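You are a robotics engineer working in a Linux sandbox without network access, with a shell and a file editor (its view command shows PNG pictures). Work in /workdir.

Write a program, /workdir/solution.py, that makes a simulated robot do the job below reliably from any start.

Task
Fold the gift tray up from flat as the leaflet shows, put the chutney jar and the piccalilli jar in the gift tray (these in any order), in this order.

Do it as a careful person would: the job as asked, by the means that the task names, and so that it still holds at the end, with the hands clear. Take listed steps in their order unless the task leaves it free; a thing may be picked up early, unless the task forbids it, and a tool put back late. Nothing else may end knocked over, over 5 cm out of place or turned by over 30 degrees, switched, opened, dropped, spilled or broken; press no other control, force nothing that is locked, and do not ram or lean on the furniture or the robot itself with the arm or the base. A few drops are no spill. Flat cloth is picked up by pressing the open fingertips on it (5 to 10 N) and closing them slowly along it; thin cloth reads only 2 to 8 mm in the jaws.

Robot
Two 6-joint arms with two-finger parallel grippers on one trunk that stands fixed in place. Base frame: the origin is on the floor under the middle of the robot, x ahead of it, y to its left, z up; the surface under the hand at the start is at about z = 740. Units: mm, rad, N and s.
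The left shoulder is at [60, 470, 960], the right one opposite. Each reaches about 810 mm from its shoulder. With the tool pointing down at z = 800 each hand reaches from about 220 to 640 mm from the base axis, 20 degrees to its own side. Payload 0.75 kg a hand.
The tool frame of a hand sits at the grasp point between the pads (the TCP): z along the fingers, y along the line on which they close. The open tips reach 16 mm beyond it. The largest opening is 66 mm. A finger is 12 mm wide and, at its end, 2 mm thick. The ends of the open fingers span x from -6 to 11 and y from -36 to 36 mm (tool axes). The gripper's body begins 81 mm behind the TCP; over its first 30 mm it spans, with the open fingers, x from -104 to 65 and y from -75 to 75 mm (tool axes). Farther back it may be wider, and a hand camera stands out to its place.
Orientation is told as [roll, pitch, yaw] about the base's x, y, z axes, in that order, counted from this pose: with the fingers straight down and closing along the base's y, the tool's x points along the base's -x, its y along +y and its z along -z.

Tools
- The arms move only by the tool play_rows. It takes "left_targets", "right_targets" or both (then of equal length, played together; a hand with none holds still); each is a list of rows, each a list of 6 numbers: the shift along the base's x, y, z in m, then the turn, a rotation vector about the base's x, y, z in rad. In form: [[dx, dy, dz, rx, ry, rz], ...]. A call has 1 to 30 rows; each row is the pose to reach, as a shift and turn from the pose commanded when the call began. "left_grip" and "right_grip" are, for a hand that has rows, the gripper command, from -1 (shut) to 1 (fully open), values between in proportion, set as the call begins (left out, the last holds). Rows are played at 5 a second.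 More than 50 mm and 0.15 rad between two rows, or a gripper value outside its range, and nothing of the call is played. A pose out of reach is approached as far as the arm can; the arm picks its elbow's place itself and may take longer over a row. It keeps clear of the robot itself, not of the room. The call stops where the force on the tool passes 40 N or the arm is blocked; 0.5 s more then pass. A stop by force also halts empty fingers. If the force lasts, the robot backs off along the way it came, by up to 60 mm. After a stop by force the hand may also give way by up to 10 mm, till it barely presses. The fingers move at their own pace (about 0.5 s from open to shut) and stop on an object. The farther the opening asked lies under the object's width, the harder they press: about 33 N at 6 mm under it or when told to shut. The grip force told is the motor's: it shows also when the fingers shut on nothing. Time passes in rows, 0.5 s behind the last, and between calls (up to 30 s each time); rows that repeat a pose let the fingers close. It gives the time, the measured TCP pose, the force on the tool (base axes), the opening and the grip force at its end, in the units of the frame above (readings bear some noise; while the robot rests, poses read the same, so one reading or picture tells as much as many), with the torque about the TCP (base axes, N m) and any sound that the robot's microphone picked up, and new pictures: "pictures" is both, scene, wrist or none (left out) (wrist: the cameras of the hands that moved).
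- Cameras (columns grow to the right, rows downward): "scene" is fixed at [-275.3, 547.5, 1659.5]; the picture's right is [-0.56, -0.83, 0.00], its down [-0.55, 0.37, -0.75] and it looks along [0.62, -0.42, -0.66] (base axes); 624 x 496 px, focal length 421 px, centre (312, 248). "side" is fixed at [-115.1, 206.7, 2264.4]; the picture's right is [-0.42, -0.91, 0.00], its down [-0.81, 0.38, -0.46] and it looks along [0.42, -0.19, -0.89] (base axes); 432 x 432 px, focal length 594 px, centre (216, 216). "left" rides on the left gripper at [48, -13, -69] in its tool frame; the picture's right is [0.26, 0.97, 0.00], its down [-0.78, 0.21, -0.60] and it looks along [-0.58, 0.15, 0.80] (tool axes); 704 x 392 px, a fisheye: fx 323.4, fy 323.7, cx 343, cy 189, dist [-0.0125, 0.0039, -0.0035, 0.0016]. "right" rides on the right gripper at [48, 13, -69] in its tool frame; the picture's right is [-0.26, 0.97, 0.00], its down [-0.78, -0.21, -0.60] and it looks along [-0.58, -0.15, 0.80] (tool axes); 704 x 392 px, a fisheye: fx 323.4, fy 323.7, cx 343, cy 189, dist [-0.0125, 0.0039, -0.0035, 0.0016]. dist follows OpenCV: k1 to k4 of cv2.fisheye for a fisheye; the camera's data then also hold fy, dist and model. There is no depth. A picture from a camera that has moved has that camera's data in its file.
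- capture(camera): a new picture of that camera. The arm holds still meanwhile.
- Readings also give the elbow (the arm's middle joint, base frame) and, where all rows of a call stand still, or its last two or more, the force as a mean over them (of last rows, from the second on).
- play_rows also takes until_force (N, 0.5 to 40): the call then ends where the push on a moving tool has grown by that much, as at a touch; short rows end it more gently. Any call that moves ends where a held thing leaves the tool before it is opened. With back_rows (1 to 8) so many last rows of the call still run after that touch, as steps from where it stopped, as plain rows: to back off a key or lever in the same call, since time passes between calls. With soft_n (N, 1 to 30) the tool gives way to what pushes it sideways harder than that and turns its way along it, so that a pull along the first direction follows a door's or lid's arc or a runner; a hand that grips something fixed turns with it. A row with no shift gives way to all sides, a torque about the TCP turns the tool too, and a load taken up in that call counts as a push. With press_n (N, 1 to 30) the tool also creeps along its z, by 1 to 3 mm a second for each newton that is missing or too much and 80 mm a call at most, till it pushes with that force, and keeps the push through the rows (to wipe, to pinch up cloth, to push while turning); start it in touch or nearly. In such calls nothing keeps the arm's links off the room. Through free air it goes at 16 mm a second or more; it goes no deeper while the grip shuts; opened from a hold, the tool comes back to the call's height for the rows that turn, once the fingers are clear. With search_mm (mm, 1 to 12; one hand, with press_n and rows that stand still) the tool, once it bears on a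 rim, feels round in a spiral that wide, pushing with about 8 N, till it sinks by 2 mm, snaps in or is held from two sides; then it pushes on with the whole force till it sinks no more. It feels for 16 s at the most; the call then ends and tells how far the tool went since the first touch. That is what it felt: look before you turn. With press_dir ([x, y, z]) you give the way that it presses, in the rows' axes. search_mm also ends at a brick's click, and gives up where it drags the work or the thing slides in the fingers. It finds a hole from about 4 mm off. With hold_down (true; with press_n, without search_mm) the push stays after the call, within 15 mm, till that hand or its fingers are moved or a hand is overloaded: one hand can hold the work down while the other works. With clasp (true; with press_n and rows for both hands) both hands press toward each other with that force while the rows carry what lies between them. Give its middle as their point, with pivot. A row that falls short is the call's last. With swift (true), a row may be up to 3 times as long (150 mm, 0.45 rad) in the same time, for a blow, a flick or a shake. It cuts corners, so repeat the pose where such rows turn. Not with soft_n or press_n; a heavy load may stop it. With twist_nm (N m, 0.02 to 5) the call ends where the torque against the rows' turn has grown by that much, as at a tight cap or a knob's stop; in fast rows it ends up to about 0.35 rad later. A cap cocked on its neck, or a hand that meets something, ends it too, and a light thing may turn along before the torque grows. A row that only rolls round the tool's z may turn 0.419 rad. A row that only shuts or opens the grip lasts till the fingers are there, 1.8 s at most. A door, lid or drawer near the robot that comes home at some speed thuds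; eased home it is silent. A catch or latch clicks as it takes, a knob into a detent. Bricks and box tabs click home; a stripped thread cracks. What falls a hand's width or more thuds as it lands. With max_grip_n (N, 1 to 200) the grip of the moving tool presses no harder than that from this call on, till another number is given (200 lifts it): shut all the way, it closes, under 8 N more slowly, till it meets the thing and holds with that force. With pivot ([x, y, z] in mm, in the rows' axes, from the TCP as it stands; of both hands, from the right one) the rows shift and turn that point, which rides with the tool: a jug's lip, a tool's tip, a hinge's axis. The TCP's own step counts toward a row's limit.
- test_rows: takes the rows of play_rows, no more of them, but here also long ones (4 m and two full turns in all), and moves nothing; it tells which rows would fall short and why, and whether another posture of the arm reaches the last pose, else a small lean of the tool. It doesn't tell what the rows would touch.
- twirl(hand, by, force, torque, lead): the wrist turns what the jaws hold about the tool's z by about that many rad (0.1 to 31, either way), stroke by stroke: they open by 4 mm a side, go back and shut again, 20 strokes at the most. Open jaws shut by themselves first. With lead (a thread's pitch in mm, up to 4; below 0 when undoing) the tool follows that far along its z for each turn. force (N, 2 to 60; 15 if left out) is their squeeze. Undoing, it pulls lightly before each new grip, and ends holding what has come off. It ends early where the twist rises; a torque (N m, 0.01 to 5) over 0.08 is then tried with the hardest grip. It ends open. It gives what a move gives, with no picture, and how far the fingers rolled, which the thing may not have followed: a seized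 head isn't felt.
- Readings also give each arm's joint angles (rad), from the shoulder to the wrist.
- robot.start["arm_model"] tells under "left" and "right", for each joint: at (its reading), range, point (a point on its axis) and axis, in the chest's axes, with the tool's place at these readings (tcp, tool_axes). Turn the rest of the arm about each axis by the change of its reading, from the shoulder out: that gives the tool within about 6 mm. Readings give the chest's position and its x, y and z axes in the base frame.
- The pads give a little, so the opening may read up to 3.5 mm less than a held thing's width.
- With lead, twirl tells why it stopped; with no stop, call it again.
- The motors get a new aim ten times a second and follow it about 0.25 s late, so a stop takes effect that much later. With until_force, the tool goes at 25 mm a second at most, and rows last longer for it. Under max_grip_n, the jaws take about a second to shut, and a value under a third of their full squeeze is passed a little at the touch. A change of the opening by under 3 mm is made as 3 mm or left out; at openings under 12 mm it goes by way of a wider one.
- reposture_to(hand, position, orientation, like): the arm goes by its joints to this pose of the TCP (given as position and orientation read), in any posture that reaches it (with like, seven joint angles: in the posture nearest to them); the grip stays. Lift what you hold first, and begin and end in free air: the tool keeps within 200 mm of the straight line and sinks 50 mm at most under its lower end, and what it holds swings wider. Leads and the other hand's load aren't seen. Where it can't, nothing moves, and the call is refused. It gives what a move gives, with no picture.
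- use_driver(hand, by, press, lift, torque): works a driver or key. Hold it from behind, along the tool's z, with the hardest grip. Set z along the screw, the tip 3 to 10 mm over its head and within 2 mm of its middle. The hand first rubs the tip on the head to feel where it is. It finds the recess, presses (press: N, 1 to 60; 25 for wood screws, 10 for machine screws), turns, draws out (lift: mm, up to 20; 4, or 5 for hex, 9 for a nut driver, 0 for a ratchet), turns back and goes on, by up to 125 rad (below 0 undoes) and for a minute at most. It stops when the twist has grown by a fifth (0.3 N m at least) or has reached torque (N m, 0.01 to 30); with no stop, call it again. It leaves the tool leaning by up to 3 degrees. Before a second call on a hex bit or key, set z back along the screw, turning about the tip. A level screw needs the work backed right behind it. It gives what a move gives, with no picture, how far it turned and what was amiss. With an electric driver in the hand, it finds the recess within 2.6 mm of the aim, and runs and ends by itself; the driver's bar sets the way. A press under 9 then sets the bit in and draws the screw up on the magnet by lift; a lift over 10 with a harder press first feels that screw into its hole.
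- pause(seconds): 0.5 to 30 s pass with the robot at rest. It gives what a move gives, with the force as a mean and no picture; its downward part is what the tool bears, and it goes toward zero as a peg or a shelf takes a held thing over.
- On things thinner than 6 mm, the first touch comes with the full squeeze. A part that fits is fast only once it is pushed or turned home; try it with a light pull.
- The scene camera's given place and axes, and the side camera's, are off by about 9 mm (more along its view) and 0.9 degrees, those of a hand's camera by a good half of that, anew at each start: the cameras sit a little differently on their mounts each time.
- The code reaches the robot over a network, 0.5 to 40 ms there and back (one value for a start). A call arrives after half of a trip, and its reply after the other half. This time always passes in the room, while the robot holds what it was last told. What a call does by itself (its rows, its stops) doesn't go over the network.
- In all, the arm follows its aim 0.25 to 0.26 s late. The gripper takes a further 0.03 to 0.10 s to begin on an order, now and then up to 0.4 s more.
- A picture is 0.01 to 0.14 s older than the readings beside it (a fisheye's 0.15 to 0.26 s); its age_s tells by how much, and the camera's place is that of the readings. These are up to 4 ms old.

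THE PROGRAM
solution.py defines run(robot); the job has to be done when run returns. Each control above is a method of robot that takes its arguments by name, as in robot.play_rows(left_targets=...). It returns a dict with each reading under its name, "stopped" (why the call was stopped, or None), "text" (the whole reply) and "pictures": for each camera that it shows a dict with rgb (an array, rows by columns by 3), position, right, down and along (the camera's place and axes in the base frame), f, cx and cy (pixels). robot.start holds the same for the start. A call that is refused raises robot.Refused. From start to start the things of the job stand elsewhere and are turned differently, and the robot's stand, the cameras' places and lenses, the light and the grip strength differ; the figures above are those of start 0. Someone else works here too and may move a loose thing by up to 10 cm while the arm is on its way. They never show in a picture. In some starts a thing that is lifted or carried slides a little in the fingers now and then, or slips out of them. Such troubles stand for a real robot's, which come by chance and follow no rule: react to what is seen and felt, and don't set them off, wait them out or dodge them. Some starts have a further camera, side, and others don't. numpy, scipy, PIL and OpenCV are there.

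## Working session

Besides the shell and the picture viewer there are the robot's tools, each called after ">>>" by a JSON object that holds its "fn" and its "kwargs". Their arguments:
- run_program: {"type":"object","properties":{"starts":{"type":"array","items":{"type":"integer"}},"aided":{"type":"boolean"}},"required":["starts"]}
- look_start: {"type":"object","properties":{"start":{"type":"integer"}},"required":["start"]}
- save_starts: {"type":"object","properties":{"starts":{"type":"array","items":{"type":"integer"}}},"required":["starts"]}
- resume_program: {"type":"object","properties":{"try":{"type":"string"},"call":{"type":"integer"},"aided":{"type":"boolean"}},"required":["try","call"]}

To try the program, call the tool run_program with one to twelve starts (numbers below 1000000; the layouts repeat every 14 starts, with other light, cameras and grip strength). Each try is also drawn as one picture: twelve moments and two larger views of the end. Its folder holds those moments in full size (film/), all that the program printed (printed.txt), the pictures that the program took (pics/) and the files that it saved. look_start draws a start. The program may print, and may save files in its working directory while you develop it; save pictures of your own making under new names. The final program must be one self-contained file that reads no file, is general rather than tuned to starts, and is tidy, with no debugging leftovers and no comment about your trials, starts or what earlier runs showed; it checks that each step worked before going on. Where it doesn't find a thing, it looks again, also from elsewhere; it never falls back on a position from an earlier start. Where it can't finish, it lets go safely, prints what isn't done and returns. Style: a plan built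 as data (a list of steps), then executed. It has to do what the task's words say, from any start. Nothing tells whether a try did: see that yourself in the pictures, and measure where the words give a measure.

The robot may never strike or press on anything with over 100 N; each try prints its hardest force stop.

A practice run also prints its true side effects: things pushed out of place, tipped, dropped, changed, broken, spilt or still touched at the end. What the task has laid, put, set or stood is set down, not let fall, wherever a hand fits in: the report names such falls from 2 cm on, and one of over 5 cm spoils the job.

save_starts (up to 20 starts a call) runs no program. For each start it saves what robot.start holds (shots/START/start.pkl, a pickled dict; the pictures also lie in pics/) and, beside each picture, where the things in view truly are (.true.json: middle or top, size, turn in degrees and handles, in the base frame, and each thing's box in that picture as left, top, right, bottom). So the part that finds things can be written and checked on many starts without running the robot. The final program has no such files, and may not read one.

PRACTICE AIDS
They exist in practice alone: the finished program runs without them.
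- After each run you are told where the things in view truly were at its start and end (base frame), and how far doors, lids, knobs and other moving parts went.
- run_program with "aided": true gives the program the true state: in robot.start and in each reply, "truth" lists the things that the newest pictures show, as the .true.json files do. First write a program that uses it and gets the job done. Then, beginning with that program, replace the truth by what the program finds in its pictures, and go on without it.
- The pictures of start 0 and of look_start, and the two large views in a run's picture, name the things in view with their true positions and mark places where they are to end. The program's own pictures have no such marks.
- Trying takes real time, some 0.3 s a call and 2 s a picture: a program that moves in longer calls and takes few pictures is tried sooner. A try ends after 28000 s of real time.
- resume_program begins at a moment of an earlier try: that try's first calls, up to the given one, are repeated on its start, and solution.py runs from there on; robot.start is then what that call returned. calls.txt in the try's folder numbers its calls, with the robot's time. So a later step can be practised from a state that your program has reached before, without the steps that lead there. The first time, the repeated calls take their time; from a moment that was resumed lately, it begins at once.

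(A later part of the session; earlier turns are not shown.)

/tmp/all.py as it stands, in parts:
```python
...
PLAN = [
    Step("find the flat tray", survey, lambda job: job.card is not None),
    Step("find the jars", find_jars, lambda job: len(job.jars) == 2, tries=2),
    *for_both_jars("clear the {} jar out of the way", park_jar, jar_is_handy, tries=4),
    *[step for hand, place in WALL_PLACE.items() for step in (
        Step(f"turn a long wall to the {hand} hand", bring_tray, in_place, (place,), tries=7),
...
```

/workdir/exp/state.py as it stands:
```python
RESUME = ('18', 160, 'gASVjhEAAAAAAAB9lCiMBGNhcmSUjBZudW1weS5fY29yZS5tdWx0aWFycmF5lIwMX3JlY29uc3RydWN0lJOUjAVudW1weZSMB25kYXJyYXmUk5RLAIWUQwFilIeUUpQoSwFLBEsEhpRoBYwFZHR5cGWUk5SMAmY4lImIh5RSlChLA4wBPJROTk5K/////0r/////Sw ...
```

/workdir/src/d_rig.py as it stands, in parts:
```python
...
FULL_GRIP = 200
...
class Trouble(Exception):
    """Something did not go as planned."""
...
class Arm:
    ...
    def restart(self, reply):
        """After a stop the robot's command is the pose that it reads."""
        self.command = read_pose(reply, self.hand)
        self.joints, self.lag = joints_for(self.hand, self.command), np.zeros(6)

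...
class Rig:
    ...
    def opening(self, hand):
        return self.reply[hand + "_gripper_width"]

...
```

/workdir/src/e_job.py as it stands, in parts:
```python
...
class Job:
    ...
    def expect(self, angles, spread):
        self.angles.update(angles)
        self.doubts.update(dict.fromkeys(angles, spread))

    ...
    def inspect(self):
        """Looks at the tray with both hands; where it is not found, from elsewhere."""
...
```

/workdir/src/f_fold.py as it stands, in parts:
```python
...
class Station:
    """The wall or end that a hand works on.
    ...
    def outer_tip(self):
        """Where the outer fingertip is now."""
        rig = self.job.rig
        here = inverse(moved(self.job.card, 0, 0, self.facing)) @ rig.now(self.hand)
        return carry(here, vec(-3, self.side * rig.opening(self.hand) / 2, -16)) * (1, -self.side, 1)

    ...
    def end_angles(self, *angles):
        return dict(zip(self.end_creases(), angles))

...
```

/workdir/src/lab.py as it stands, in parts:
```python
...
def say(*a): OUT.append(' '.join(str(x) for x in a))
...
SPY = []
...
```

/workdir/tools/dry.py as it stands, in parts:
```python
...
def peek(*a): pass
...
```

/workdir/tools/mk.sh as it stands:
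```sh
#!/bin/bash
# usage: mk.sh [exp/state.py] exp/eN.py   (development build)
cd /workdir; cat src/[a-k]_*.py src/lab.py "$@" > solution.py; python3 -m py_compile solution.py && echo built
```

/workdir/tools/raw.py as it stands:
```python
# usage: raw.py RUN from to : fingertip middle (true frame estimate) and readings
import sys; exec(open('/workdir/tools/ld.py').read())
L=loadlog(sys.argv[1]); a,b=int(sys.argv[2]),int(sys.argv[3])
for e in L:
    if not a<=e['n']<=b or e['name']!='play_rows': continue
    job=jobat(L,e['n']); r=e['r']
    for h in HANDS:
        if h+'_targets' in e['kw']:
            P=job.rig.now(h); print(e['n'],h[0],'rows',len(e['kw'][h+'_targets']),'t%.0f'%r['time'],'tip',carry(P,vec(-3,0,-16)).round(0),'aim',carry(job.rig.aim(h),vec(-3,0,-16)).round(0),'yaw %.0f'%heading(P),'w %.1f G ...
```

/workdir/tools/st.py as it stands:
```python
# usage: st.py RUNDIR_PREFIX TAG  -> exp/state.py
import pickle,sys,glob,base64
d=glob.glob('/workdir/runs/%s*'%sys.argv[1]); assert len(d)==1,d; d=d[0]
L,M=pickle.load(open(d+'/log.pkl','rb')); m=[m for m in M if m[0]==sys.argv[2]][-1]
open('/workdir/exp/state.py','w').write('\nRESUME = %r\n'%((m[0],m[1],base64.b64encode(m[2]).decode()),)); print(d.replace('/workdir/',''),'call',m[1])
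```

>>> {"fn": "run_program", "kwargs": {"starts": [120,122], "aided": true}}

```text
start 120: the program ran to its end; ended at 557 s after 236 calls; force stops 0; side effects: none; picture: runs/046_start120/film.png
truly, at the start (base frame, mm): gift tray middle [422.0, -53.0, 741.0], turned -137.0 degrees; chutney jar middle [514.0, 411.0, 762.0], turned -145.0 degrees; gift tray inside top [425.0, -56.0, 742.0], turned -137.0 degrees; piccalilli jar middle [378.0, -318.0, 762.0], turned 91.0 degrees; gift tray right back ear middle [397.0, -185.0, 741.0], turned to -0.0 degrees (shut 90.0, open 0.0); gift tray right outer wall middle [340.0, -129.0, 741.0], turned to 0.0 degrees (shut 90.0, open 0.0); gift tray right wall top middle [319.0, -148.0, 741.0], turned to -0.0 degrees (shut 90.0, open 0.0); gift tray right inner wall middle [299.0, -167.0, 741.0], turned to -0.0 degrees (shut 90.0, open 0.0); gift tray back wall middle [478.0, -113.0, 741.0], turned to -0.0 degrees (shut 90.0, open 0.0); gift tray right front ear middle [288.0, -67.0, 741.0], turned to -0.0 degrees (shut 90.0, open 0.0); gift tray front wall middle [366.0, 7.0, 741.0], turned to -0.0 degrees (shut 90.0, open 0.0); gift tray left front ear middle [446.0, 79.0, 741.0], turned to -0.0 degrees (shut 90.0, open 0.0); gift tray left back ear middle [556.0, -39.0, 741.0], turned to 0.0 degrees (shut 90.0, open 0.0); gift tray left outer wall middle [504.0, 23.0, 741.0], turned to 0.0 degrees (shut 90.0, open 0.0); gift tray left wall top middle [525.0, 42.0, 741.0], turned to -0.0 degrees (shut 90.0, open 0.0); gift tray left inner wall middle [545.0, 61.0, 741.0], turned to -0.0 degrees (shut 90.0, open 0.0)
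truly, at the end (base frame, mm): gift tray middle [380.0, -5.0, 741.0], turned 88.0 degrees; chutney jar middle [377.0, 30.0, 764.0], turned 130.0 degrees; gift tray inside top [376.0, -5.0, 742.0], turned 88.0 degrees; piccalilli jar middle [378.0, -39.0, 764.0], turned 172.0 degrees; gift tray left wall top middle [378.0, -89.0, 793.0], turned to 89.7 degrees (shut 90.0, open 0.0); gift tray right wall top middle [383.0, 78.0, 793.0], turned to 89.1 degrees (shut 90.0, open 0.0); gift tray left outer wall middle [378.0, -91.0, 767.0], turned to 89.5 degrees (shut 90.0, open 0.0); gift tray left inner wall middle [378.0, -87.0, 767.0], turned to 90.4 degrees (shut 90.0, open 0.0); gift tray right outer wall middle [383.0, 81.0, 767.0], turned to 89.5 degrees (shut 90.0, open 0.0); gift tray right inner wall middle [383.0, 76.0, 767.0], turned to 91.3 degrees (shut 90.0, open 0.0); gift tray left back ear middle [346.0, -88.0, 766.0], turned to 89.5 degrees (shut 90.0, open 0.0); gift tray right back ear middle [351.0, 79.0, 766.0], turned to 89.5 degrees (shut 90.0, open 0.0); gift tray left front ear middle [410.0, -90.0, 766.0], turned to 89.5 degrees (shut 90.0, open 0.0); gift tray right front ear middle [415.0, 77.0, 766.0], turned to 89.5 degrees (shut 90.0, open 0.0); gift tray back wall middle [324.0, -4.0, 767.0], turned to 89.2 degrees (shut 90.0, open 0.0); gift tray front wall middle [437.0, -7.0, 767.0], turned to 89.3 degrees (shut 90.0, open 0.0)
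truly, parts that move: gift tray right back ear turns from 90 (shut) to 0 (open) degrees: -0 at the start, -28 to 152.5 on the way, 89.5 at the end; gift tray right outer wall turns from 90 (shut) to 0 (open) degrees: 0 at the start, -0.2 to 90.5 on the way, 89.5 at the end; gift tray right wall top turns from 90 (shut) to 0 (open) degrees: -0 at the start, -0 to 100.8 on the way, 89.1 at the end; gift tray right inner wall turns from 90 (shut) to 0 (open) degrees: -0 at the start, -0.2 to 106.7 on the way, 91.3 at the end; gift tray back wall turns from 90 (shut) to 0 (open) degrees: -0 at the start, -0 to 150.1 on the way, 89.2 at the end; gift tray right front ear turns from 90 (shut) to 0 (open) degrees: -0 at the start, -24.4 to 158.3 on the way, 89.5 at the end; gift tray front wall turns from 90 (shut) to 0 (open) degrees: -0 at the start, -0.1 to 147.6 on the way, 89.3 at the end; gift tray left front ear turns from 90 (shut) to 0 (open) degrees: -0 at the start, -24.4 to 157.4 on the way, 89.5 at the end
P: The tray is folded and holds both jars.

start 122: the program ran to its end; ended at 612 s after 265 calls; force stops 2, the hardest at 40 N; side effects: none; picture: runs/046_start122/film.png
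truly, at the start (base frame, mm): gift tray middle [372.0, -108.0, 741.0], turned -106.0 degrees; chutney jar middle [372.0, 233.0, 762.0], turned 124.0 degrees; gift tray inside top [376.0, -109.0, 742.0], turned -106.0 degrees; piccalilli jar middle [422.0, -309.0, 762.0], turned -175.0 degrees; gift tray right outer wall middle [342.0, -216.0, 741.0], turned to 0.0 degrees (shut 90.0, open 0.0); gift tray right wall top middle [334.0, -243.0, 741.0], turned to -0.0 degrees (shut 90.0, open 0.0); gift tray right inner wall middle [326.0, -270.0, 741.0], turned to -0.0 degrees (shut 90.0, open 0.0); gift tray right back ear middle [420.0, -234.0, 741.0], turned to -0.0 degrees (shut 90.0, open 0.0); gift tray left front ear middle [324.0, 17.0, 741.0], turned to -0.0 degrees (shut 90.0, open 0.0); gift tray right front ear middle [265.0, -190.0, 741.0], turned to -0.0 degrees (shut 90.0, open 0.0); gift tray left inner wall middle [417.0, 54.0, 741.0], turned to -0.0 degrees (shut 90.0, open 0.0); gift tray left wall top middle [410.0, 27.0, 741.0], turned to -0.0 degrees (shut 90.0, open 0.0); gift tray left outer wall middle [402.0, 0.0, 741.0], turned to 0.0 degrees (shut 90.0, open 0.0); gift tray back wall middle [451.0, -131.0, 741.0], turned to -0.0 degrees (shut 90.0, open 0.0); gift tray front wall middle [293.0, -86.0, 741.0], turned to -0.0 degrees (shut 90.0, open 0.0); gift tray left back ear middle [478.0, -26.0, 741.0], turned to 0.0 degrees (shut 90.0, open 0.0)
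truly, at the end (base frame, mm): gift tray middle [375.0, -2.0, 741.0], turned 90.0 degrees; chutney jar middle [377.0, 29.0, 764.0], turned 43.0 degrees; gift tray inside top [371.0, -2.0, 742.0], turned 90.0 degrees; piccalilli jar middle [375.0, -34.0, 764.0], turned -93.0 degrees; gift tray left wall top middle [375.0, -86.0, 793.0], turned to 88.7 degrees (shut 90.0, open 0.0); gift tray right wall top middle [376.0, 82.0, 793.0], turned to 91.0 degrees (shut 90.0, open 0.0); gift tray left outer wall middle [375.0, -88.0, 767.0], turned to 89.5 degrees (shut 90.0, open 0.0); gift tray left inner wall middle [375.0, -83.0, 767.0], turned to 91.2 degrees (shut 90.0, open 0.0); gift tray right outer wall middle [376.0, 84.0, 767.0], turned to 89.5 degrees (shut 90.0, open 0.0); gift tray right inner wall middle [376.0, 79.0, 767.0], turned to 89.4 degrees (shut 90.0, open 0.0); gift tray left back ear middle [343.0, -85.0, 766.0], turned to 89.5 degrees (shut 90.0, open 0.0); gift tray left front ear middle [407.0, -86.0, 766.0], turned to 89.5 degrees (shut 90.0, open 0.0); gift tray right back ear middle [344.0, 82.0, 766.0], turned to 89.5 degrees (shut 90.0, open 0.0); gift tray right front ear middle [408.0, 81.0, 766.0], turned to 89.5 degrees (shut 90.0, open 0.0); gift tray back wall middle [319.0, -2.0, 767.0], turned to 89.4 degrees (shut 90.0, open 0.0); gift tray front wall middle [432.0, -2.0, 767.0], turned to 89.4 degrees (shut 90.0, open 0.0)
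truly, parts that move: gift tray right outer wall turns from 90 (shut) to 0 (open) degrees: 0 at the start, -0.2 to 90.6 on the way, 89.5 at the end; gift tray right wall top turns from 90 (shut) to 0 (open) degrees: -0 at the start, -0 to 103.2 on the way, 91 at the end; gift tray right inner wall turns from 90 (shut) to 0 (open) degrees: -0 at the start, -0.8 to 107.3 on the way, 89.4 at the end; gift tray right back ear turns from 90 (shut) to 0 (open) degrees: -0 at the start, -22.2 to 156.8 on the way, 89.5 at the end; gift tray left front ear turns from 90 (shut) to 0 (open) degrees: -0 at the start, -23.4 to 157.5 on the way, 89.5 at the end; gift tray right front ear turns from 90 (shut) to 0 (open) degrees: -0 at the start, -23.4 to 158.4 on the way, 89.5 at the end; gift tray left inner wall turns from 90 (shut) to 0 (open) degrees: -0 at the start, -0.7 to 107.4 on the way, 91.2 at the end; gift tray left wall top turns from 90 (shut) to 0 (open) degrees: -0 at the start, -0 to 100.5 on the way, 88.7 at the end
P: The tray is folded and holds both jars.
```

```bash
cd /workdir; for s in 120 122; do sed -n '/^## 13/,/^## 20/p' runs/046_start$s/out.txt | cut -c1-190; grep -B2 -A1 "stopped" runs/046_start$s/out.txt | cut -c1-150; done
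```

```text
## 13 call 96 t=255
P: fold in the ears on the right
   L98 r ok 106 0.96 (384 3 -91) err [ 1.4 -0.7  0.1] e--=-13 e-+=-10 e+-=-13 e++=-10 F-=17 F+=16 W-=90 W+=88
   L113 r ok 94 0.92 (386 3 -92) err [ 1.5 -1.5  1. ] e--=-13 e-+=-10 e+-=95 e++=93 F-=16 F+=16 W-=81(-3) W+=79
   L114 lr ok 276 0.97 (386 3 -92) err [-0.  -0.6  0.7] e--=-13 e-+=-10 e+-=95 e++=93 F-=16 F+=16 W-=81 W+=79
## 14 call 114 t=307
P: fold in the ears on the left
   L116 l ok 108 0.84 (386 3 -92) err [ 0.7 -0.6  0.7] e--=-13 e-+=-10 e+-=95 e++=93 F-=16 F+=16 W-=81 W+=79
   L131 l ok 103 0.81 (384 -1 -91) err [ 0.  -0.1 -0.3] e--=90 e-+=94 e+-=95 e++=93 F-=16 F+=16 W-=81 W+=78
   L132 lr ok 243 0.99 (384 -1 -91) err [ 0.2 -1.3 -0.3] e--=90 e-+=94 e+-=95 e++=93 F-=16 F+=16 W-=81 W+=78
## 15 call 132 t=358
P: square the long walls
   L136 l ok 89 0.86 (383 -1 -91) err [ 0.2  0.4 -0.2] 
   L144 lr ok 230 0.95 (383 -1 -91) err [ 0.4  0.6 -0.1] e--=90 e-+=94 e+-=95 e++=93 F-=16 F+=16 W-=90 W+=88
## 16 call 144 t=380
P: lift the end on the right
   L148 r ok 83 0.81 (384 -1 -91) err [ 1.4 -1.1  0.1] 
   L154 lr ok 218 0.97 (383 0 -91) err [ 0.8  0.5 -0.1] e--=90 e-+=94 e+-=95 e++=93 E+=25 F-=16 F+=18 W-=90 W+=88
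## 17 call 154 t=402
P: lift the end on the left
   L158 l ok 98 0.88 (383 0 -91) err [ 0.9  0.9 -0.1] 
   L164 lr ok 215 0.93 (383 -1 -91) err [-0.3  0.2 -0.1] e--=90 e-+=94 e+-=95 e++=93 E-=27 E+=25 F-=18 F+=18 W-=90 W+=88
## 18 call 164 t=424
P: roll over and lock the end on the right
   L168 r ok 79 0.87 (383 0 -91) err [ 1.4 -0.1 -0.1] 
   heard 179 click, click
   L183 lr ok 215 0.87 (383 2 -91) err [ 0.9 -0.4  0.1] e--=90 e-+=94 e+-=90(+7) e++=90(+3) E-=26 E+=90 F-=18 F+=91 T+=90 W-=89 W+=88
## 19 call 183 t=456
P: roll over and lock the end on the left
   L187 l ok 103 0.87 (383 2 -91) err [ 0.8 -0.1  0. ] 
   heard 198 click, click
   L202 lr ok 185 0.77 (383 0 -91) err [ 0.6 -1.1 -0.1] e--=90 e-+=90(+5) e+-=90(+7) e++=90(+3) E-=90 E+=90 F-=91 F+=90 T-=89 T+=90 W-=89(-3) W+=89
## 20 call 202 t=488
## 13 call 120 t=300
P: fold in the ears on the right
   L122 r ok 151 0.92 (378 -1 -89) err [-0.2  0.3 -0.6] e--=-9 e-+=-10 e+-=-9 e++=-10 F-=16 F+=16 W-=87 W+=88
   L137 r ok 115 0.82 (378 1 -90) err [-0.5  0.3  0.2] e--=-9 e-+=-10 e+-=92 e++=94 F-=16(+3) F+=16 W-=78 W+=79
   L138 lr ok 281 0.96 (378 1 -90) err [-0.6  0.7 -0. ] e--=-9 e-+=-10 e+-=92 e++=94 F-=16 F+=16 W-=78 W+=79
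## 14 call 138 t=352
P: fold in the ears on the left
   L140 l ok 103 0.88 (378 1 -90) err [-1.   0.3  0.1] e--=-9 e-+=-10 e+-=92 e++=94 F-=16 F+=16 W-=78 W+=79
   L155 l ok 94 0.82 (378 -1 -89) err [-2.6  0.3 -0.9] e--=93 e-+=94 e+-=92 e++=94 F-=16 F+=16 W-=79 W+=79
   L156 lr ok 240 0.98 (378 -1 -89) err [-0.8  0.6 -0.8] e--=93 e-+=94 e+-=92 e++=94 F-=16 F+=16 W-=79 W+=79
## 15 call 156 t=404
P: square the long walls
   L160 l ok 86 0.80 (378 -1 -89) err [-1.6 -0.2 -1. ] 
   L168 lr ok 215 0.89 (377 -2 -89) err [-0.7  1.1 -0.8] e--=93 e-+=94 e+-=92 e++=93 F-=16 F+=16 W-=88 W+=88
## 16 call 168 t=427
P: lift the end on the right
   L172 r ok 114 0.84 (377 -2 -89) err [-1.   0.9 -0.7] 
   L178 lr ok 215 0.90 (377 -1 -89) err [-0.4  0.7 -0.8] e--=93 e-+=94 e+-=92 e++=93 E+=26 F-=16 F+=18 W-=88 W+=88
## 17 call 178 t=449
P: lift the end on the left
   L182 l ok 89 0.79 (377 -1 -89) err [-1.5  1.3 -0.7] 
   L188 lr ok 231 0.94 (377 -1 -89) err [-0.4  0.9 -0.8] e--=93 e-+=94 e+-=92 e++=93 E-=27 E+=26 F-=18 F+=18 W-=88 W+=88
## 18 call 188 t=471
P: roll over and lock the end on the right
   L192 r ok 115 0.84 (377 -1 -89) err [-0.3  0.6 -0.6] 
   heard 203 click, click
   L207 lr ok 220 0.87 (377 0 -89) err [ 0.4  0.4 -0.6] e--=93 e-+=94 e+-=90(+4) e++=90(+4) E-=26 E+=90 F-=18 F+=92 T+=89 W-=88 W+=88
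## 19 call 207 t=503
P: roll over and lock the end on the left
   L211 l ok 98 0.94 (377 0 -89) err [-1.1  1.6 -0.5] 
   heard 227 click, click
   L231 lr ok 200 0.79 (377 -1 -89) err [-0.2  0.8 -0.7] e--=90(+3) e-+=90(+5) e+-=90(+4) e++=90(+4) E-=90 E+=90 F-=89(+3) F+=91 T-=91(-3) T+=89 W-=89(-3) W+=89
## 20 call 231 t=545
P: lift the edge of the long wall on the left
   L77 l ok 67 0.86 (360 -6 -28) err [-1.   0.4 -0.1] 
P:   stopped in row 2 (left hand): the force on the tool passed its limit at 40 N (the readings are from after the stop); the commanded pose is now th
   L85 lr ok 262 0.95 (360 -7 -28) err [-0.4  0.2 -0.4] e--=-9 e+-=-9 W-=87 W+=15
--
P: lift the edge of the flap on the left
   L112 l ok 33 1.00 (376 3 -89) err [-0.8 -0.6 -0.9] 
P:   stopped in row 2 (left hand): the force on the tool passed its limit at 40 N (the readings are from after the stop); the commanded pose is now th
   L120 lr ok 287 0.92 (378 -1 -89) err [ 0.   0.6 -0.6] e--=-9 e-+=-10 e+-=-9 e++=-10 F-=16 F+=16 W-=87 W+=88
```

```bash
cd /workdir; python3 tools/raw.py 046_start122 218 229; python3 tools/st.py 046_start120 18; cat > exp/k6.py <<'E'
STOP = 19
_co = carry_out
def carry_out(job, step):
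    if step.title == PLAN[18].title:
        SPY[:] = [job.rig.robot]
        job.expect(Station(job, 'right', 'end').end_angles(55, 45, 50), 20); job.inspect()
    return _co(job, step)
_mv = Rig.move
def _watch(self, paths, *a, **kw):
    _mv(self, paths, *a, **kw)
    if list(paths) == ['right'] and self.robot.n > RESUME[1] + 4: peek(self.robot.job, str(Station(self.robot.job, 'right', 'end').outer_tip().round()))
Rig.move = _watch
E
tools/mk.sh exp/state.py exp/k6.py
```

```text
218 l rows 2 t522 tip [409.  78. 760.] aim [406.  79. 761.] yaw 1 w 20.3 G 0 F [ 2. -2.  3.]  
219 l rows 2 t524 tip [409.  80. 760.] aim [406.  83. 759.] yaw 1 w 15.9 G 10 F [ 1. -4. -0.]  
220 l rows 5 t525 tip [409.  81. 760.] aim [406.  85. 759.] yaw 1 w 13.5 G 26 F [ 5. -7.  1.]  
221 l rows 5 t527 tip [409.  82. 760.] aim [406.  85. 759.] yaw 1 w 14.0 G 6 F [ 2. -2. -2.]  
222 l rows 6 t528 tip [410.  80. 750.] aim [406.  85. 743.] yaw 0 w 16.1 G 6 F [-3.  2. 11.]  
223 l rows 3 t531 tip [411.  79. 749.] aim [406.  85. 743.] yaw 0 w 16.4 G 1 F [ 2. -2.  1.]  
224 l rows 3 t532 tip [408.  83. 770.] aim [406.  85. 774.] yaw 0 w 16.4 G 0 F [ 4. -5. -4.]  
225 l rows 5 t534 tip [408.  85. 771.] aim [406.  85. 774.] yaw 0 w 5.5 G 26 F [ 2. -2. -2.]  
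226 l rows 5 t535 tip [408.  85. 771.] aim [406.  85. 774.] yaw 0 w 6.0 G 7 F [ 1. -3. -1.]  
227 l rows 10 t538 tip [410.  84. 746.] aim [406.  85. 743.] yaw 0 w 6.2 G 5 F [-1.  2.  7.]  click, click
228 l rows 3 t539 tip [409.  85. 746.] aim [406.  85. 743.] yaw 0 w 16.1 G 0 F [-3.  3.  1.]  
229 l rows 2 t540 tip [411.  84. 746.] aim [406.  85. 743.] yaw 0 w 22.1 G 0 F [ 3. -4. -0.]  
runs/046_start120 call 164
built
```

>>> {"fn": "resume_program", "kwargs": {"try": "043_start120", "call": 180, "aided": true}}

```text
start 120: the program ran to its end; ended at 489 s after 33 calls; force stops 1, the hardest at 40 N; side effects: none; picture: runs/047_start120/film.png
truly, at the start (base frame, mm): gift tray middle [422.0, -53.0, 741.0], turned -137.0 degrees; chutney jar middle [514.0, 411.0, 762.0], turned -145.0 degrees; gift tray inside top [425.0, -56.0, 742.0], turned -137.0 degrees; piccalilli jar middle [378.0, -318.0, 762.0], turned 91.0 degrees; gift tray right back ear middle [397.0, -185.0, 741.0], turned to -0.0 degrees (shut 90.0, open 0.0); gift tray right outer wall middle [340.0, -129.0, 741.0], turned to 0.0 degrees (shut 90.0, open 0.0); gift tray right wall top middle [319.0, -148.0, 741.0], turned to -0.0 degrees (shut 90.0, open 0.0); gift tray right inner wall middle [299.0, -167.0, 741.0], turned to -0.0 degrees (shut 90.0, open 0.0); gift tray back wall middle [478.0, -113.0, 741.0], turned to -0.0 degrees (shut 90.0, open 0.0); gift tray right front ear middle [288.0, -67.0, 741.0], turned to -0.0 degrees (shut 90.0, open 0.0); gift tray front wall middle [366.0, 7.0, 741.0], turned to -0.0 degrees (shut 90.0, open 0.0); gift tray left front ear middle [446.0, 79.0, 741.0], turned to -0.0 degrees (shut 90.0, open 0.0); gift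 tray left back ear middle [556.0, -39.0, 741.0], turned to 0.0 degrees (shut 90.0, open 0.0); gift tray left outer wall middle [504.0, 23.0, 741.0], turned to 0.0 degrees (shut 90.0, open 0.0); gift tray left wall top middle [525.0, 42.0, 741.0], turned to -0.0 degrees (shut 90.0, open 0.0); gift tray left inner wall middle [545.0, 61.0, 741.0], turned to -0.0 degrees (shut 90.0, open 0.0)
truly, at the end (base frame, mm): gift tray middle [389.0, -11.0, 741.0], turned 87.0 degrees; chutney jar middle [514.0, 411.0, 762.0], turned -145.0 degrees; gift tray inside top [385.0, -11.0, 742.0], turned 87.0 degrees; piccalilli jar middle [426.0, -424.0, 762.0], turned 91.0 degrees; gift tray right inner wall middle [397.0, 146.0, 780.0], turned to 16.7 degrees (shut 90.0, open 0.0); gift tray left wall top middle [385.0, -95.0, 793.0], turned to 88.6 degrees (shut 90.0, open 0.0); gift tray right wall top middle [396.0, 124.0, 763.0], turned to 0.5 degrees (shut 90.0, open 0.0); gift tray left outer wall middle [384.0, -97.0, 767.0], turned to 89.5 degrees (shut 90.0, open 0.0); gift tray left inner wall middle [385.0, -93.0, 768.0], turned to 91.9 degrees (shut 90.0, open 0.0); gift tray left front ear middle [417.0, -96.0, 766.0], turned to 89.5 degrees (shut 90.0, open 0.0); gift tray right back ear middle [361.0, 73.0, 766.0], turned to 92.0 degrees (shut 90.0, open 0.0); gift tray right outer wall middle [395.0, 98.0, 751.0], turned to 23.6 degrees (shut 90.0, open 0.0); gift tray right front ear middle [426.0, 69.0, 766.0], turned to 93.1 degrees (shut 90.0, open 0.0); gift tray back wall middle [332.0, -8.0, 767.0], turned to 88.0 degrees (shut 90.0, open 0.0); gift tray front wall middle [446.0, -14.0, 767.0], turned to 88.0 degrees (shut 90.0, open 0.0); leaflet middle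 [782.0, 105.0, 873.0], turned -90.0 degrees
truly, parts that move: gift tray right back ear turns from 90 (shut) to 0 (open) degrees: -0 at the start, -0 to 92.6 on the way, 92 at the end; gift tray right outer wall turns from 90 (shut) to 0 (open) degrees: 0 at the start, 0 to 27.3 on the way, 23.6 at the end; gift tray right wall top turns from 90 (shut) to 0 (open) degrees: -0 at the start, -0 to 1.3 on the way, 0.5 at the end; gift tray right inner wall turns from 90 (shut) to 0 (open) degrees: -0 at the start, -0 to 17.6 on the way, 16.7 at the end; gift tray back wall turns from 90 (shut) to 0 (open) degrees: -0 at the start, -0 to 89.1 on the way, 88 at the end; gift tray right front ear turns from 90 (shut) to 0 (open) degrees: -0 at the start, -0 to 93.6 on the way, 93.1 at the end; gift tray front wall turns from 90 (shut) to 0 (open) degrees: -0 at the start, -0 to 88.4 on the way, 88 at the end; gift tray left front ear turns from 90 (shut) to 0 (open) degrees: -0 at the start, -0 to 90.7 on the way, 89.5 at the end
P: Not done: roll over and lock the end on the left; put the left jar in the tray; put the
```

```bash
cd /workdir; cut -c1-170 runs/047_start120/out.txt
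```

```text
   L165 lr ok 224 0.88 (391 -6 -93) err [ 0.5 -0.4  0.2] e--=92 e-+=93 e+-=89(+7) e++=89(+4) E-=24 E+=51 F-=17 F+=62(+6) T+=52(-6) W-=89 W+=88
## 18 call 165 t=460
P: roll over and lock the end on the right
   L169 r ok 69 0.77 (391 -7 -93) err [ 0.1 -0.4  0.5] 
   T 171 [133.  25.  46.] [391.1  -6.9] -93 e--=92 e-+=93 e+-=89 e++=89 E-=24 E+=51 F-=17 F+=62 T+=52 W-=89 W+=88
   T 173 [93. 28. 39.] [391.1  -5.9] -93 e--=92 e-+=93 e+-=89 e++=89 E-=24 E+=78 F-=17 F+=62 T+=52 W-=89 W+=88
   T 175 [97. 28. 40.] [391.1  -5.9] -93 e--=92 e-+=93 e+-=89 e++=89 E-=24 E+=73 F-=17 F+=62 T+=52 W-=89 W+=88
   T 177 [92. 30. 42.] [391.1  -5.9] -93 e--=92 e-+=93 e+-=89 e++=89 E-=24 E+=82 F-=17 F+=62 T+=52 W-=89 W+=88
   T 179 [91. 31. 39.] [391.1  -5.9] -93 e--=92 e-+=93 e+-=89 e++=91 E-=24 E+=83 F-=17 F+=79 T+=49 W-=89 W+=88
   T 181 [91. 30. 27.] [391.1  -5.9] -93 e--=92 e-+=93 e+-=89 e++=89 E-=24 E+=87 F-=17 F+=85 T+=63 W-=89 W+=88
   T 183 [90. 30. 20.] [391.1  -5.9] -93 e--=92 e-+=93 e+-=89 e++=89 E-=24 E+=89 F-=17 F+=87 T+=75 W-=89 W+=88
   T 185 [88. 29. 17.] [391.1  -5.9] -93 e--=92 e-+=93 e+-=90 e++=89 E-=24 E+=89 F-=17 F+=92 T+=80 W-=89 W+=88
   T 187 [85. 29. 17.] [391.1  -4.9] -93 e--=92 e-+=93 e+-=90 e++=90 E-=24 E+=90 F-=17 F+=108 T+=72 W-=88 W+=88
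   T 189 [85. 29. 17.] [391.1  -4.9] -93 e--=92 e-+=93 e+-=90 e++=90 E-=24 E+=90 F-=17 F+=108 T+=72 W-=88 W+=88
   heard 190 click, click
   T 191 [85. 30.  8.] [391.1  -4.9] -93 e--=92 e-+=93 e+-=90 e++=90 E-=24 E+=90 F-=17 F+=92 T+=89 W-=88 W+=88
   T 193 [93. 29.  3.] [391.1  -4.9] -93 e--=92 e-+=93 e+-=90 e++=90 E-=24 E+=90 F-=17 F+=92 T+=89 W-=88 W+=88
   T 195 [98. 30.  3.] [391.1  -4.9] -93 e--=92 e-+=93 e+-=90 e++=90 E-=24 E+=90 F-=17 F+=92 T+=89 W-=88 W+=88
   L197 lr ok 219 0.87 (391 -6 -93) err [ 0.9 -0.8  0.3] e--=92 e-+=93 e+-=90(+7) e++=90(+3) E-=24 E+=90 F-=17 F+=92 T+=89 W-=88 W+=88
P: Not done: roll over and lock the end on the left; put the left jar in the tray; put the right jar in the tray
```

```bash
cd /workdir; cat > exp/k7.py <<'E'
STOP = 19
SKIP = [True]
_mv, _tr, _hold = Rig.move, Rig.travel, Station.hold
Station.hold = lambda *a, **k: None if SKIP[0] else _hold(*a, **k)
Rig.travel = lambda *a, **k: None if SKIP[0] else _tr(*a, **k)
def _watch(self, paths, *a, **kw):
    job = self.robot.job
    if SKIP[0]:
        if kw.get('max_grip_n') == FULL_GRIP and kw.get('rest') == 4:
            SKIP[0] = False; self.reply = self.robot.start
            say({k: v for k, v in self.reply.items() if 'force' in k or 'width' in k or 'stop' in k})
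            for arm in self.arms.values(): arm.restart(self.reply)
            job.card, _ = peek(job, 'at the stop')
            raise Trouble('stop')
        return
    _mv(self, paths, *a, **kw)
    peek(job, '%s %s w %.1f %s' % (list(paths), Station(job, 'right', 'end').outer_tip().round(), self.opening('right'), self.reply['left_contact_force']))
Rig.move = _watch
E
tools/mk.sh exp/state.py exp/k7.py
```

```text
built
```

>>> {"fn": "resume_program", "kwargs": {"try": "043_start120", "call": 173, "aided": true}}

```text
start 120: the program ran to its end; ended at 456 s after 17 calls; force stops 1, the hardest at 40 N; side effects: none; picture: runs/048_start120/film.png
truly, at the start (base frame, mm): gift tray middle [422.0, -53.0, 741.0], turned -137.0 degrees; chutney jar middle [514.0, 411.0, 762.0], turned -145.0 degrees; gift tray inside top [425.0, -56.0, 742.0], turned -137.0 degrees; piccalilli jar middle [378.0, -318.0, 762.0], turned 91.0 degrees; gift tray right back ear middle [397.0, -185.0, 741.0], turned to -0.0 degrees (shut 90.0, open 0.0); gift tray right outer wall middle [340.0, -129.0, 741.0], turned to 0.0 degrees (shut 90.0, open 0.0); gift tray right wall top middle [319.0, -148.0, 741.0], turned to -0.0 degrees (shut 90.0, open 0.0); gift tray right inner wall middle [299.0, -167.0, 741.0], turned to -0.0 degrees (shut 90.0, open 0.0); gift tray back wall middle [478.0, -113.0, 741.0], turned to -0.0 degrees (shut 90.0, open 0.0); gift tray right front ear middle [288.0, -67.0, 741.0], turned to -0.0 degrees (shut 90.0, open 0.0); gift tray front wall middle [366.0, 7.0, 741.0], turned to -0.0 degrees (shut 90.0, open 0.0); gift tray left front ear middle [446.0, 79.0, 741.0], turned to -0.0 degrees (shut 90.0, open 0.0);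 gift tray left back ear middle [556.0, -39.0, 741.0], turned to 0.0 degrees (shut 90.0, open 0.0); gift tray left outer wall middle [504.0, 23.0, 741.0], turned to 0.0 degrees (shut 90.0, open 0.0); gift tray left wall top middle [525.0, 42.0, 741.0], turned to -0.0 degrees (shut 90.0, open 0.0); gift tray left inner wall middle [545.0, 61.0, 741.0], turned to -0.0 degrees (shut 90.0, open 0.0)
truly, at the end (base frame, mm): gift tray middle [382.0, -1.0, 741.0], turned 89.0 degrees; chutney jar middle [514.0, 411.0, 762.0], turned -145.0 degrees; gift tray inside top [378.0, -1.0, 742.0], turned 89.0 degrees; piccalilli jar middle [426.0, -424.0, 762.0], turned 91.0 degrees; gift tray right inner wall middle [384.0, 153.0, 785.0], turned to 17.4 degrees (shut 90.0, open 0.0); gift tray left wall top middle [380.0, -85.0, 793.0], turned to 88.5 degrees (shut 90.0, open 0.0); gift tray right wall top middle [384.0, 133.0, 765.0], turned to 1.1 degrees (shut 90.0, open 0.0); gift tray right outer wall middle [383.0, 108.0, 753.0], turned to 26.6 degrees (shut 90.0, open 0.0); gift tray left outer wall middle [380.0, -87.0, 767.0], turned to 89.5 degrees (shut 90.0, open 0.0); gift tray right back ear middle [351.0, 82.0, 766.0], turned to 92.5 degrees (shut 90.0, open 0.0); gift tray left inner wall middle [380.0, -83.0, 768.0], turned to 91.9 degrees (shut 90.0, open 0.0); gift tray right front ear middle [415.0, 80.0, 766.0], turned to 93.5 degrees (shut 90.0, open 0.0); gift tray left front ear middle [413.0, -85.0, 766.0], turned to 89.5 degrees (shut 90.0, open 0.0); gift tray back wall middle [325.0, 0.0, 767.0], turned to 88.8 degrees (shut 90.0, open 0.0); gift tray front wall middle [439.0, -2.0, 767.0], turned to 88.0 degrees (shut 90.0, open 0.0); leaflet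 middle [782.0, 105.0, 873.0], turned -90.0 degrees
truly, parts that move: gift tray right back ear turns from 90 (shut) to 0 (open) degrees: -0 at the start, -0 to 92.6 on the way, 92.5 at the end; gift tray right outer wall turns from 90 (shut) to 0 (open) degrees: 0 at the start, 0 to 27.3 on the way, 26.6 at the end; gift tray right wall top turns from 90 (shut) to 0 (open) degrees: -0 at the start, -0 to 1.3 on the way, 1.1 at the end; gift tray right inner wall turns from 90 (shut) to 0 (open) degrees: -0 at the start, -0 to 17.6 on the way, 17.4 at the end; gift tray back wall turns from 90 (shut) to 0 (open) degrees: -0 at the start, -0 to 89.1 on the way, 88.8 at the end; gift tray right front ear turns from 90 (shut) to 0 (open) degrees: -0 at the start, -0 to 93.6 on the way, 93.5 at the end; gift tray front wall turns from 90 (shut) to 0 (open) degrees: -0 at the start, -0 to 88.4 on the way, 88 at the end; gift tray left front ear turns from 90 (shut) to 0 (open) degrees: -0 at the start, -0 to 89.5 on the way, 89.5 at the end
P: Not done: roll over and lock the end on the left; put the left jar in the tray; put the
```

```bash
cd /workdir; cut -c1-330 runs/048_start120/out.txt
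```

```text
## 18 call 164 t=424
P: roll over and lock the end on the right
{'stopped': 'stopped in row 2 (left hand): the force on the tool passed its limit at 40 N (the readings are from after the stop); the commanded pose is now the measured one', 'left_contact_force': [0.4, -1.5, 0.3], 'left_gripper_width': 0.0, 'left_grasp_force': 0.2, 'right_contact_force': [-1.8, -2.7, 1.3], 'right_gripper_width'
   T 165 at the stop [384.1   4.1] -91 e--=92 e-+=94 e+-=90 E-=27 E+=90 F-=17 F+=108 T+=73 W-=89 W+=88
   T 167 ['left'] [86. 29. 20.] w 5.2 [-1.7, 0.1, 13.9] [384.1   4.1] -91 e--=92 e-+=94 e+-=90 E-=27 E+=90 F-=17 F+=107 T+=73 W-=89 W+=88
   T 169 ['right'] [86. 29. 20.] w 5.3 [-1.9, -0.4, 14.8] [384.1   4.1] -91 e--=92 e-+=94 e+-=90 E-=27 E+=90 F-=17 F+=108 T+=73 W-=89 W+=88
   T 171 ['right'] [87. 29. 20.] w 6.0 [-2.3, -0.7, 14.4] [384.1   4.1] -91 e--=92 e-+=94 e+-=90 E-=27 E+=90 F-=17 F+=108 T+=72 W-=89 W+=88
   heard 172 click, click
   T 173 ['right'] [87. 30. 11.] w 6.2 [-1.7, -0.7, 14.7] [384.1   4.1] -91 e--=92 e-+=94 e+-=90 E-=27 E+=90 F-=17 F+=92 T+=88 W-=89 W+=88
   T 175 ['right'] [97. 28.  3.] w 16.3 [-2.0, -1.2, 15.3] [384.1   4.1] -91 e--=92 e-+=94 e+-=90 E-=27 E+=90 F-=17 F+=92 T+=88 W-=89 W+=88
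   T 177 ['right'] [101.  28.   3.] w 22.3 [-1.8, -0.3, 16.3] [384.1   4.1] -91 e--=92 e-+=94 e+-=90 E-=27 E+=90 F-=17 F+=92 T+=88 W-=89 W+=88
   T 179 ['left', 'right'] [96. 33. 90.] w 22.3 [0.5, 0.7, -3.8] [384.1   4.1] -91 e--=92 e-+=94 e+-=90 E-=27 E+=90 F-=17 F+=92 T+=88 W-=89 W+=88
   T 181 ['left', 'right'] [181.  26. 151.] w 66.0 [4.8, -4.9, -1.1] [384.1   4.1] -91 e--=92 e-+=94 e+-=90 e++=90 E-=27 E+=90 F-=17 F+=92 T+=88 W-=89 W+=88
   L181 lr ok 232 0.87 (384 4 -91) err [ 0.7 -0.6  0.3] e--=92 e-+=94 e+-=90(+7) e++=90(+3) E-=27 E+=90 F-=17 F+=92 T+=88 W-=89 W+=88
P: Not done: roll over and lock the end on the left; put the left jar in the tray; put the right jar in the tray
```

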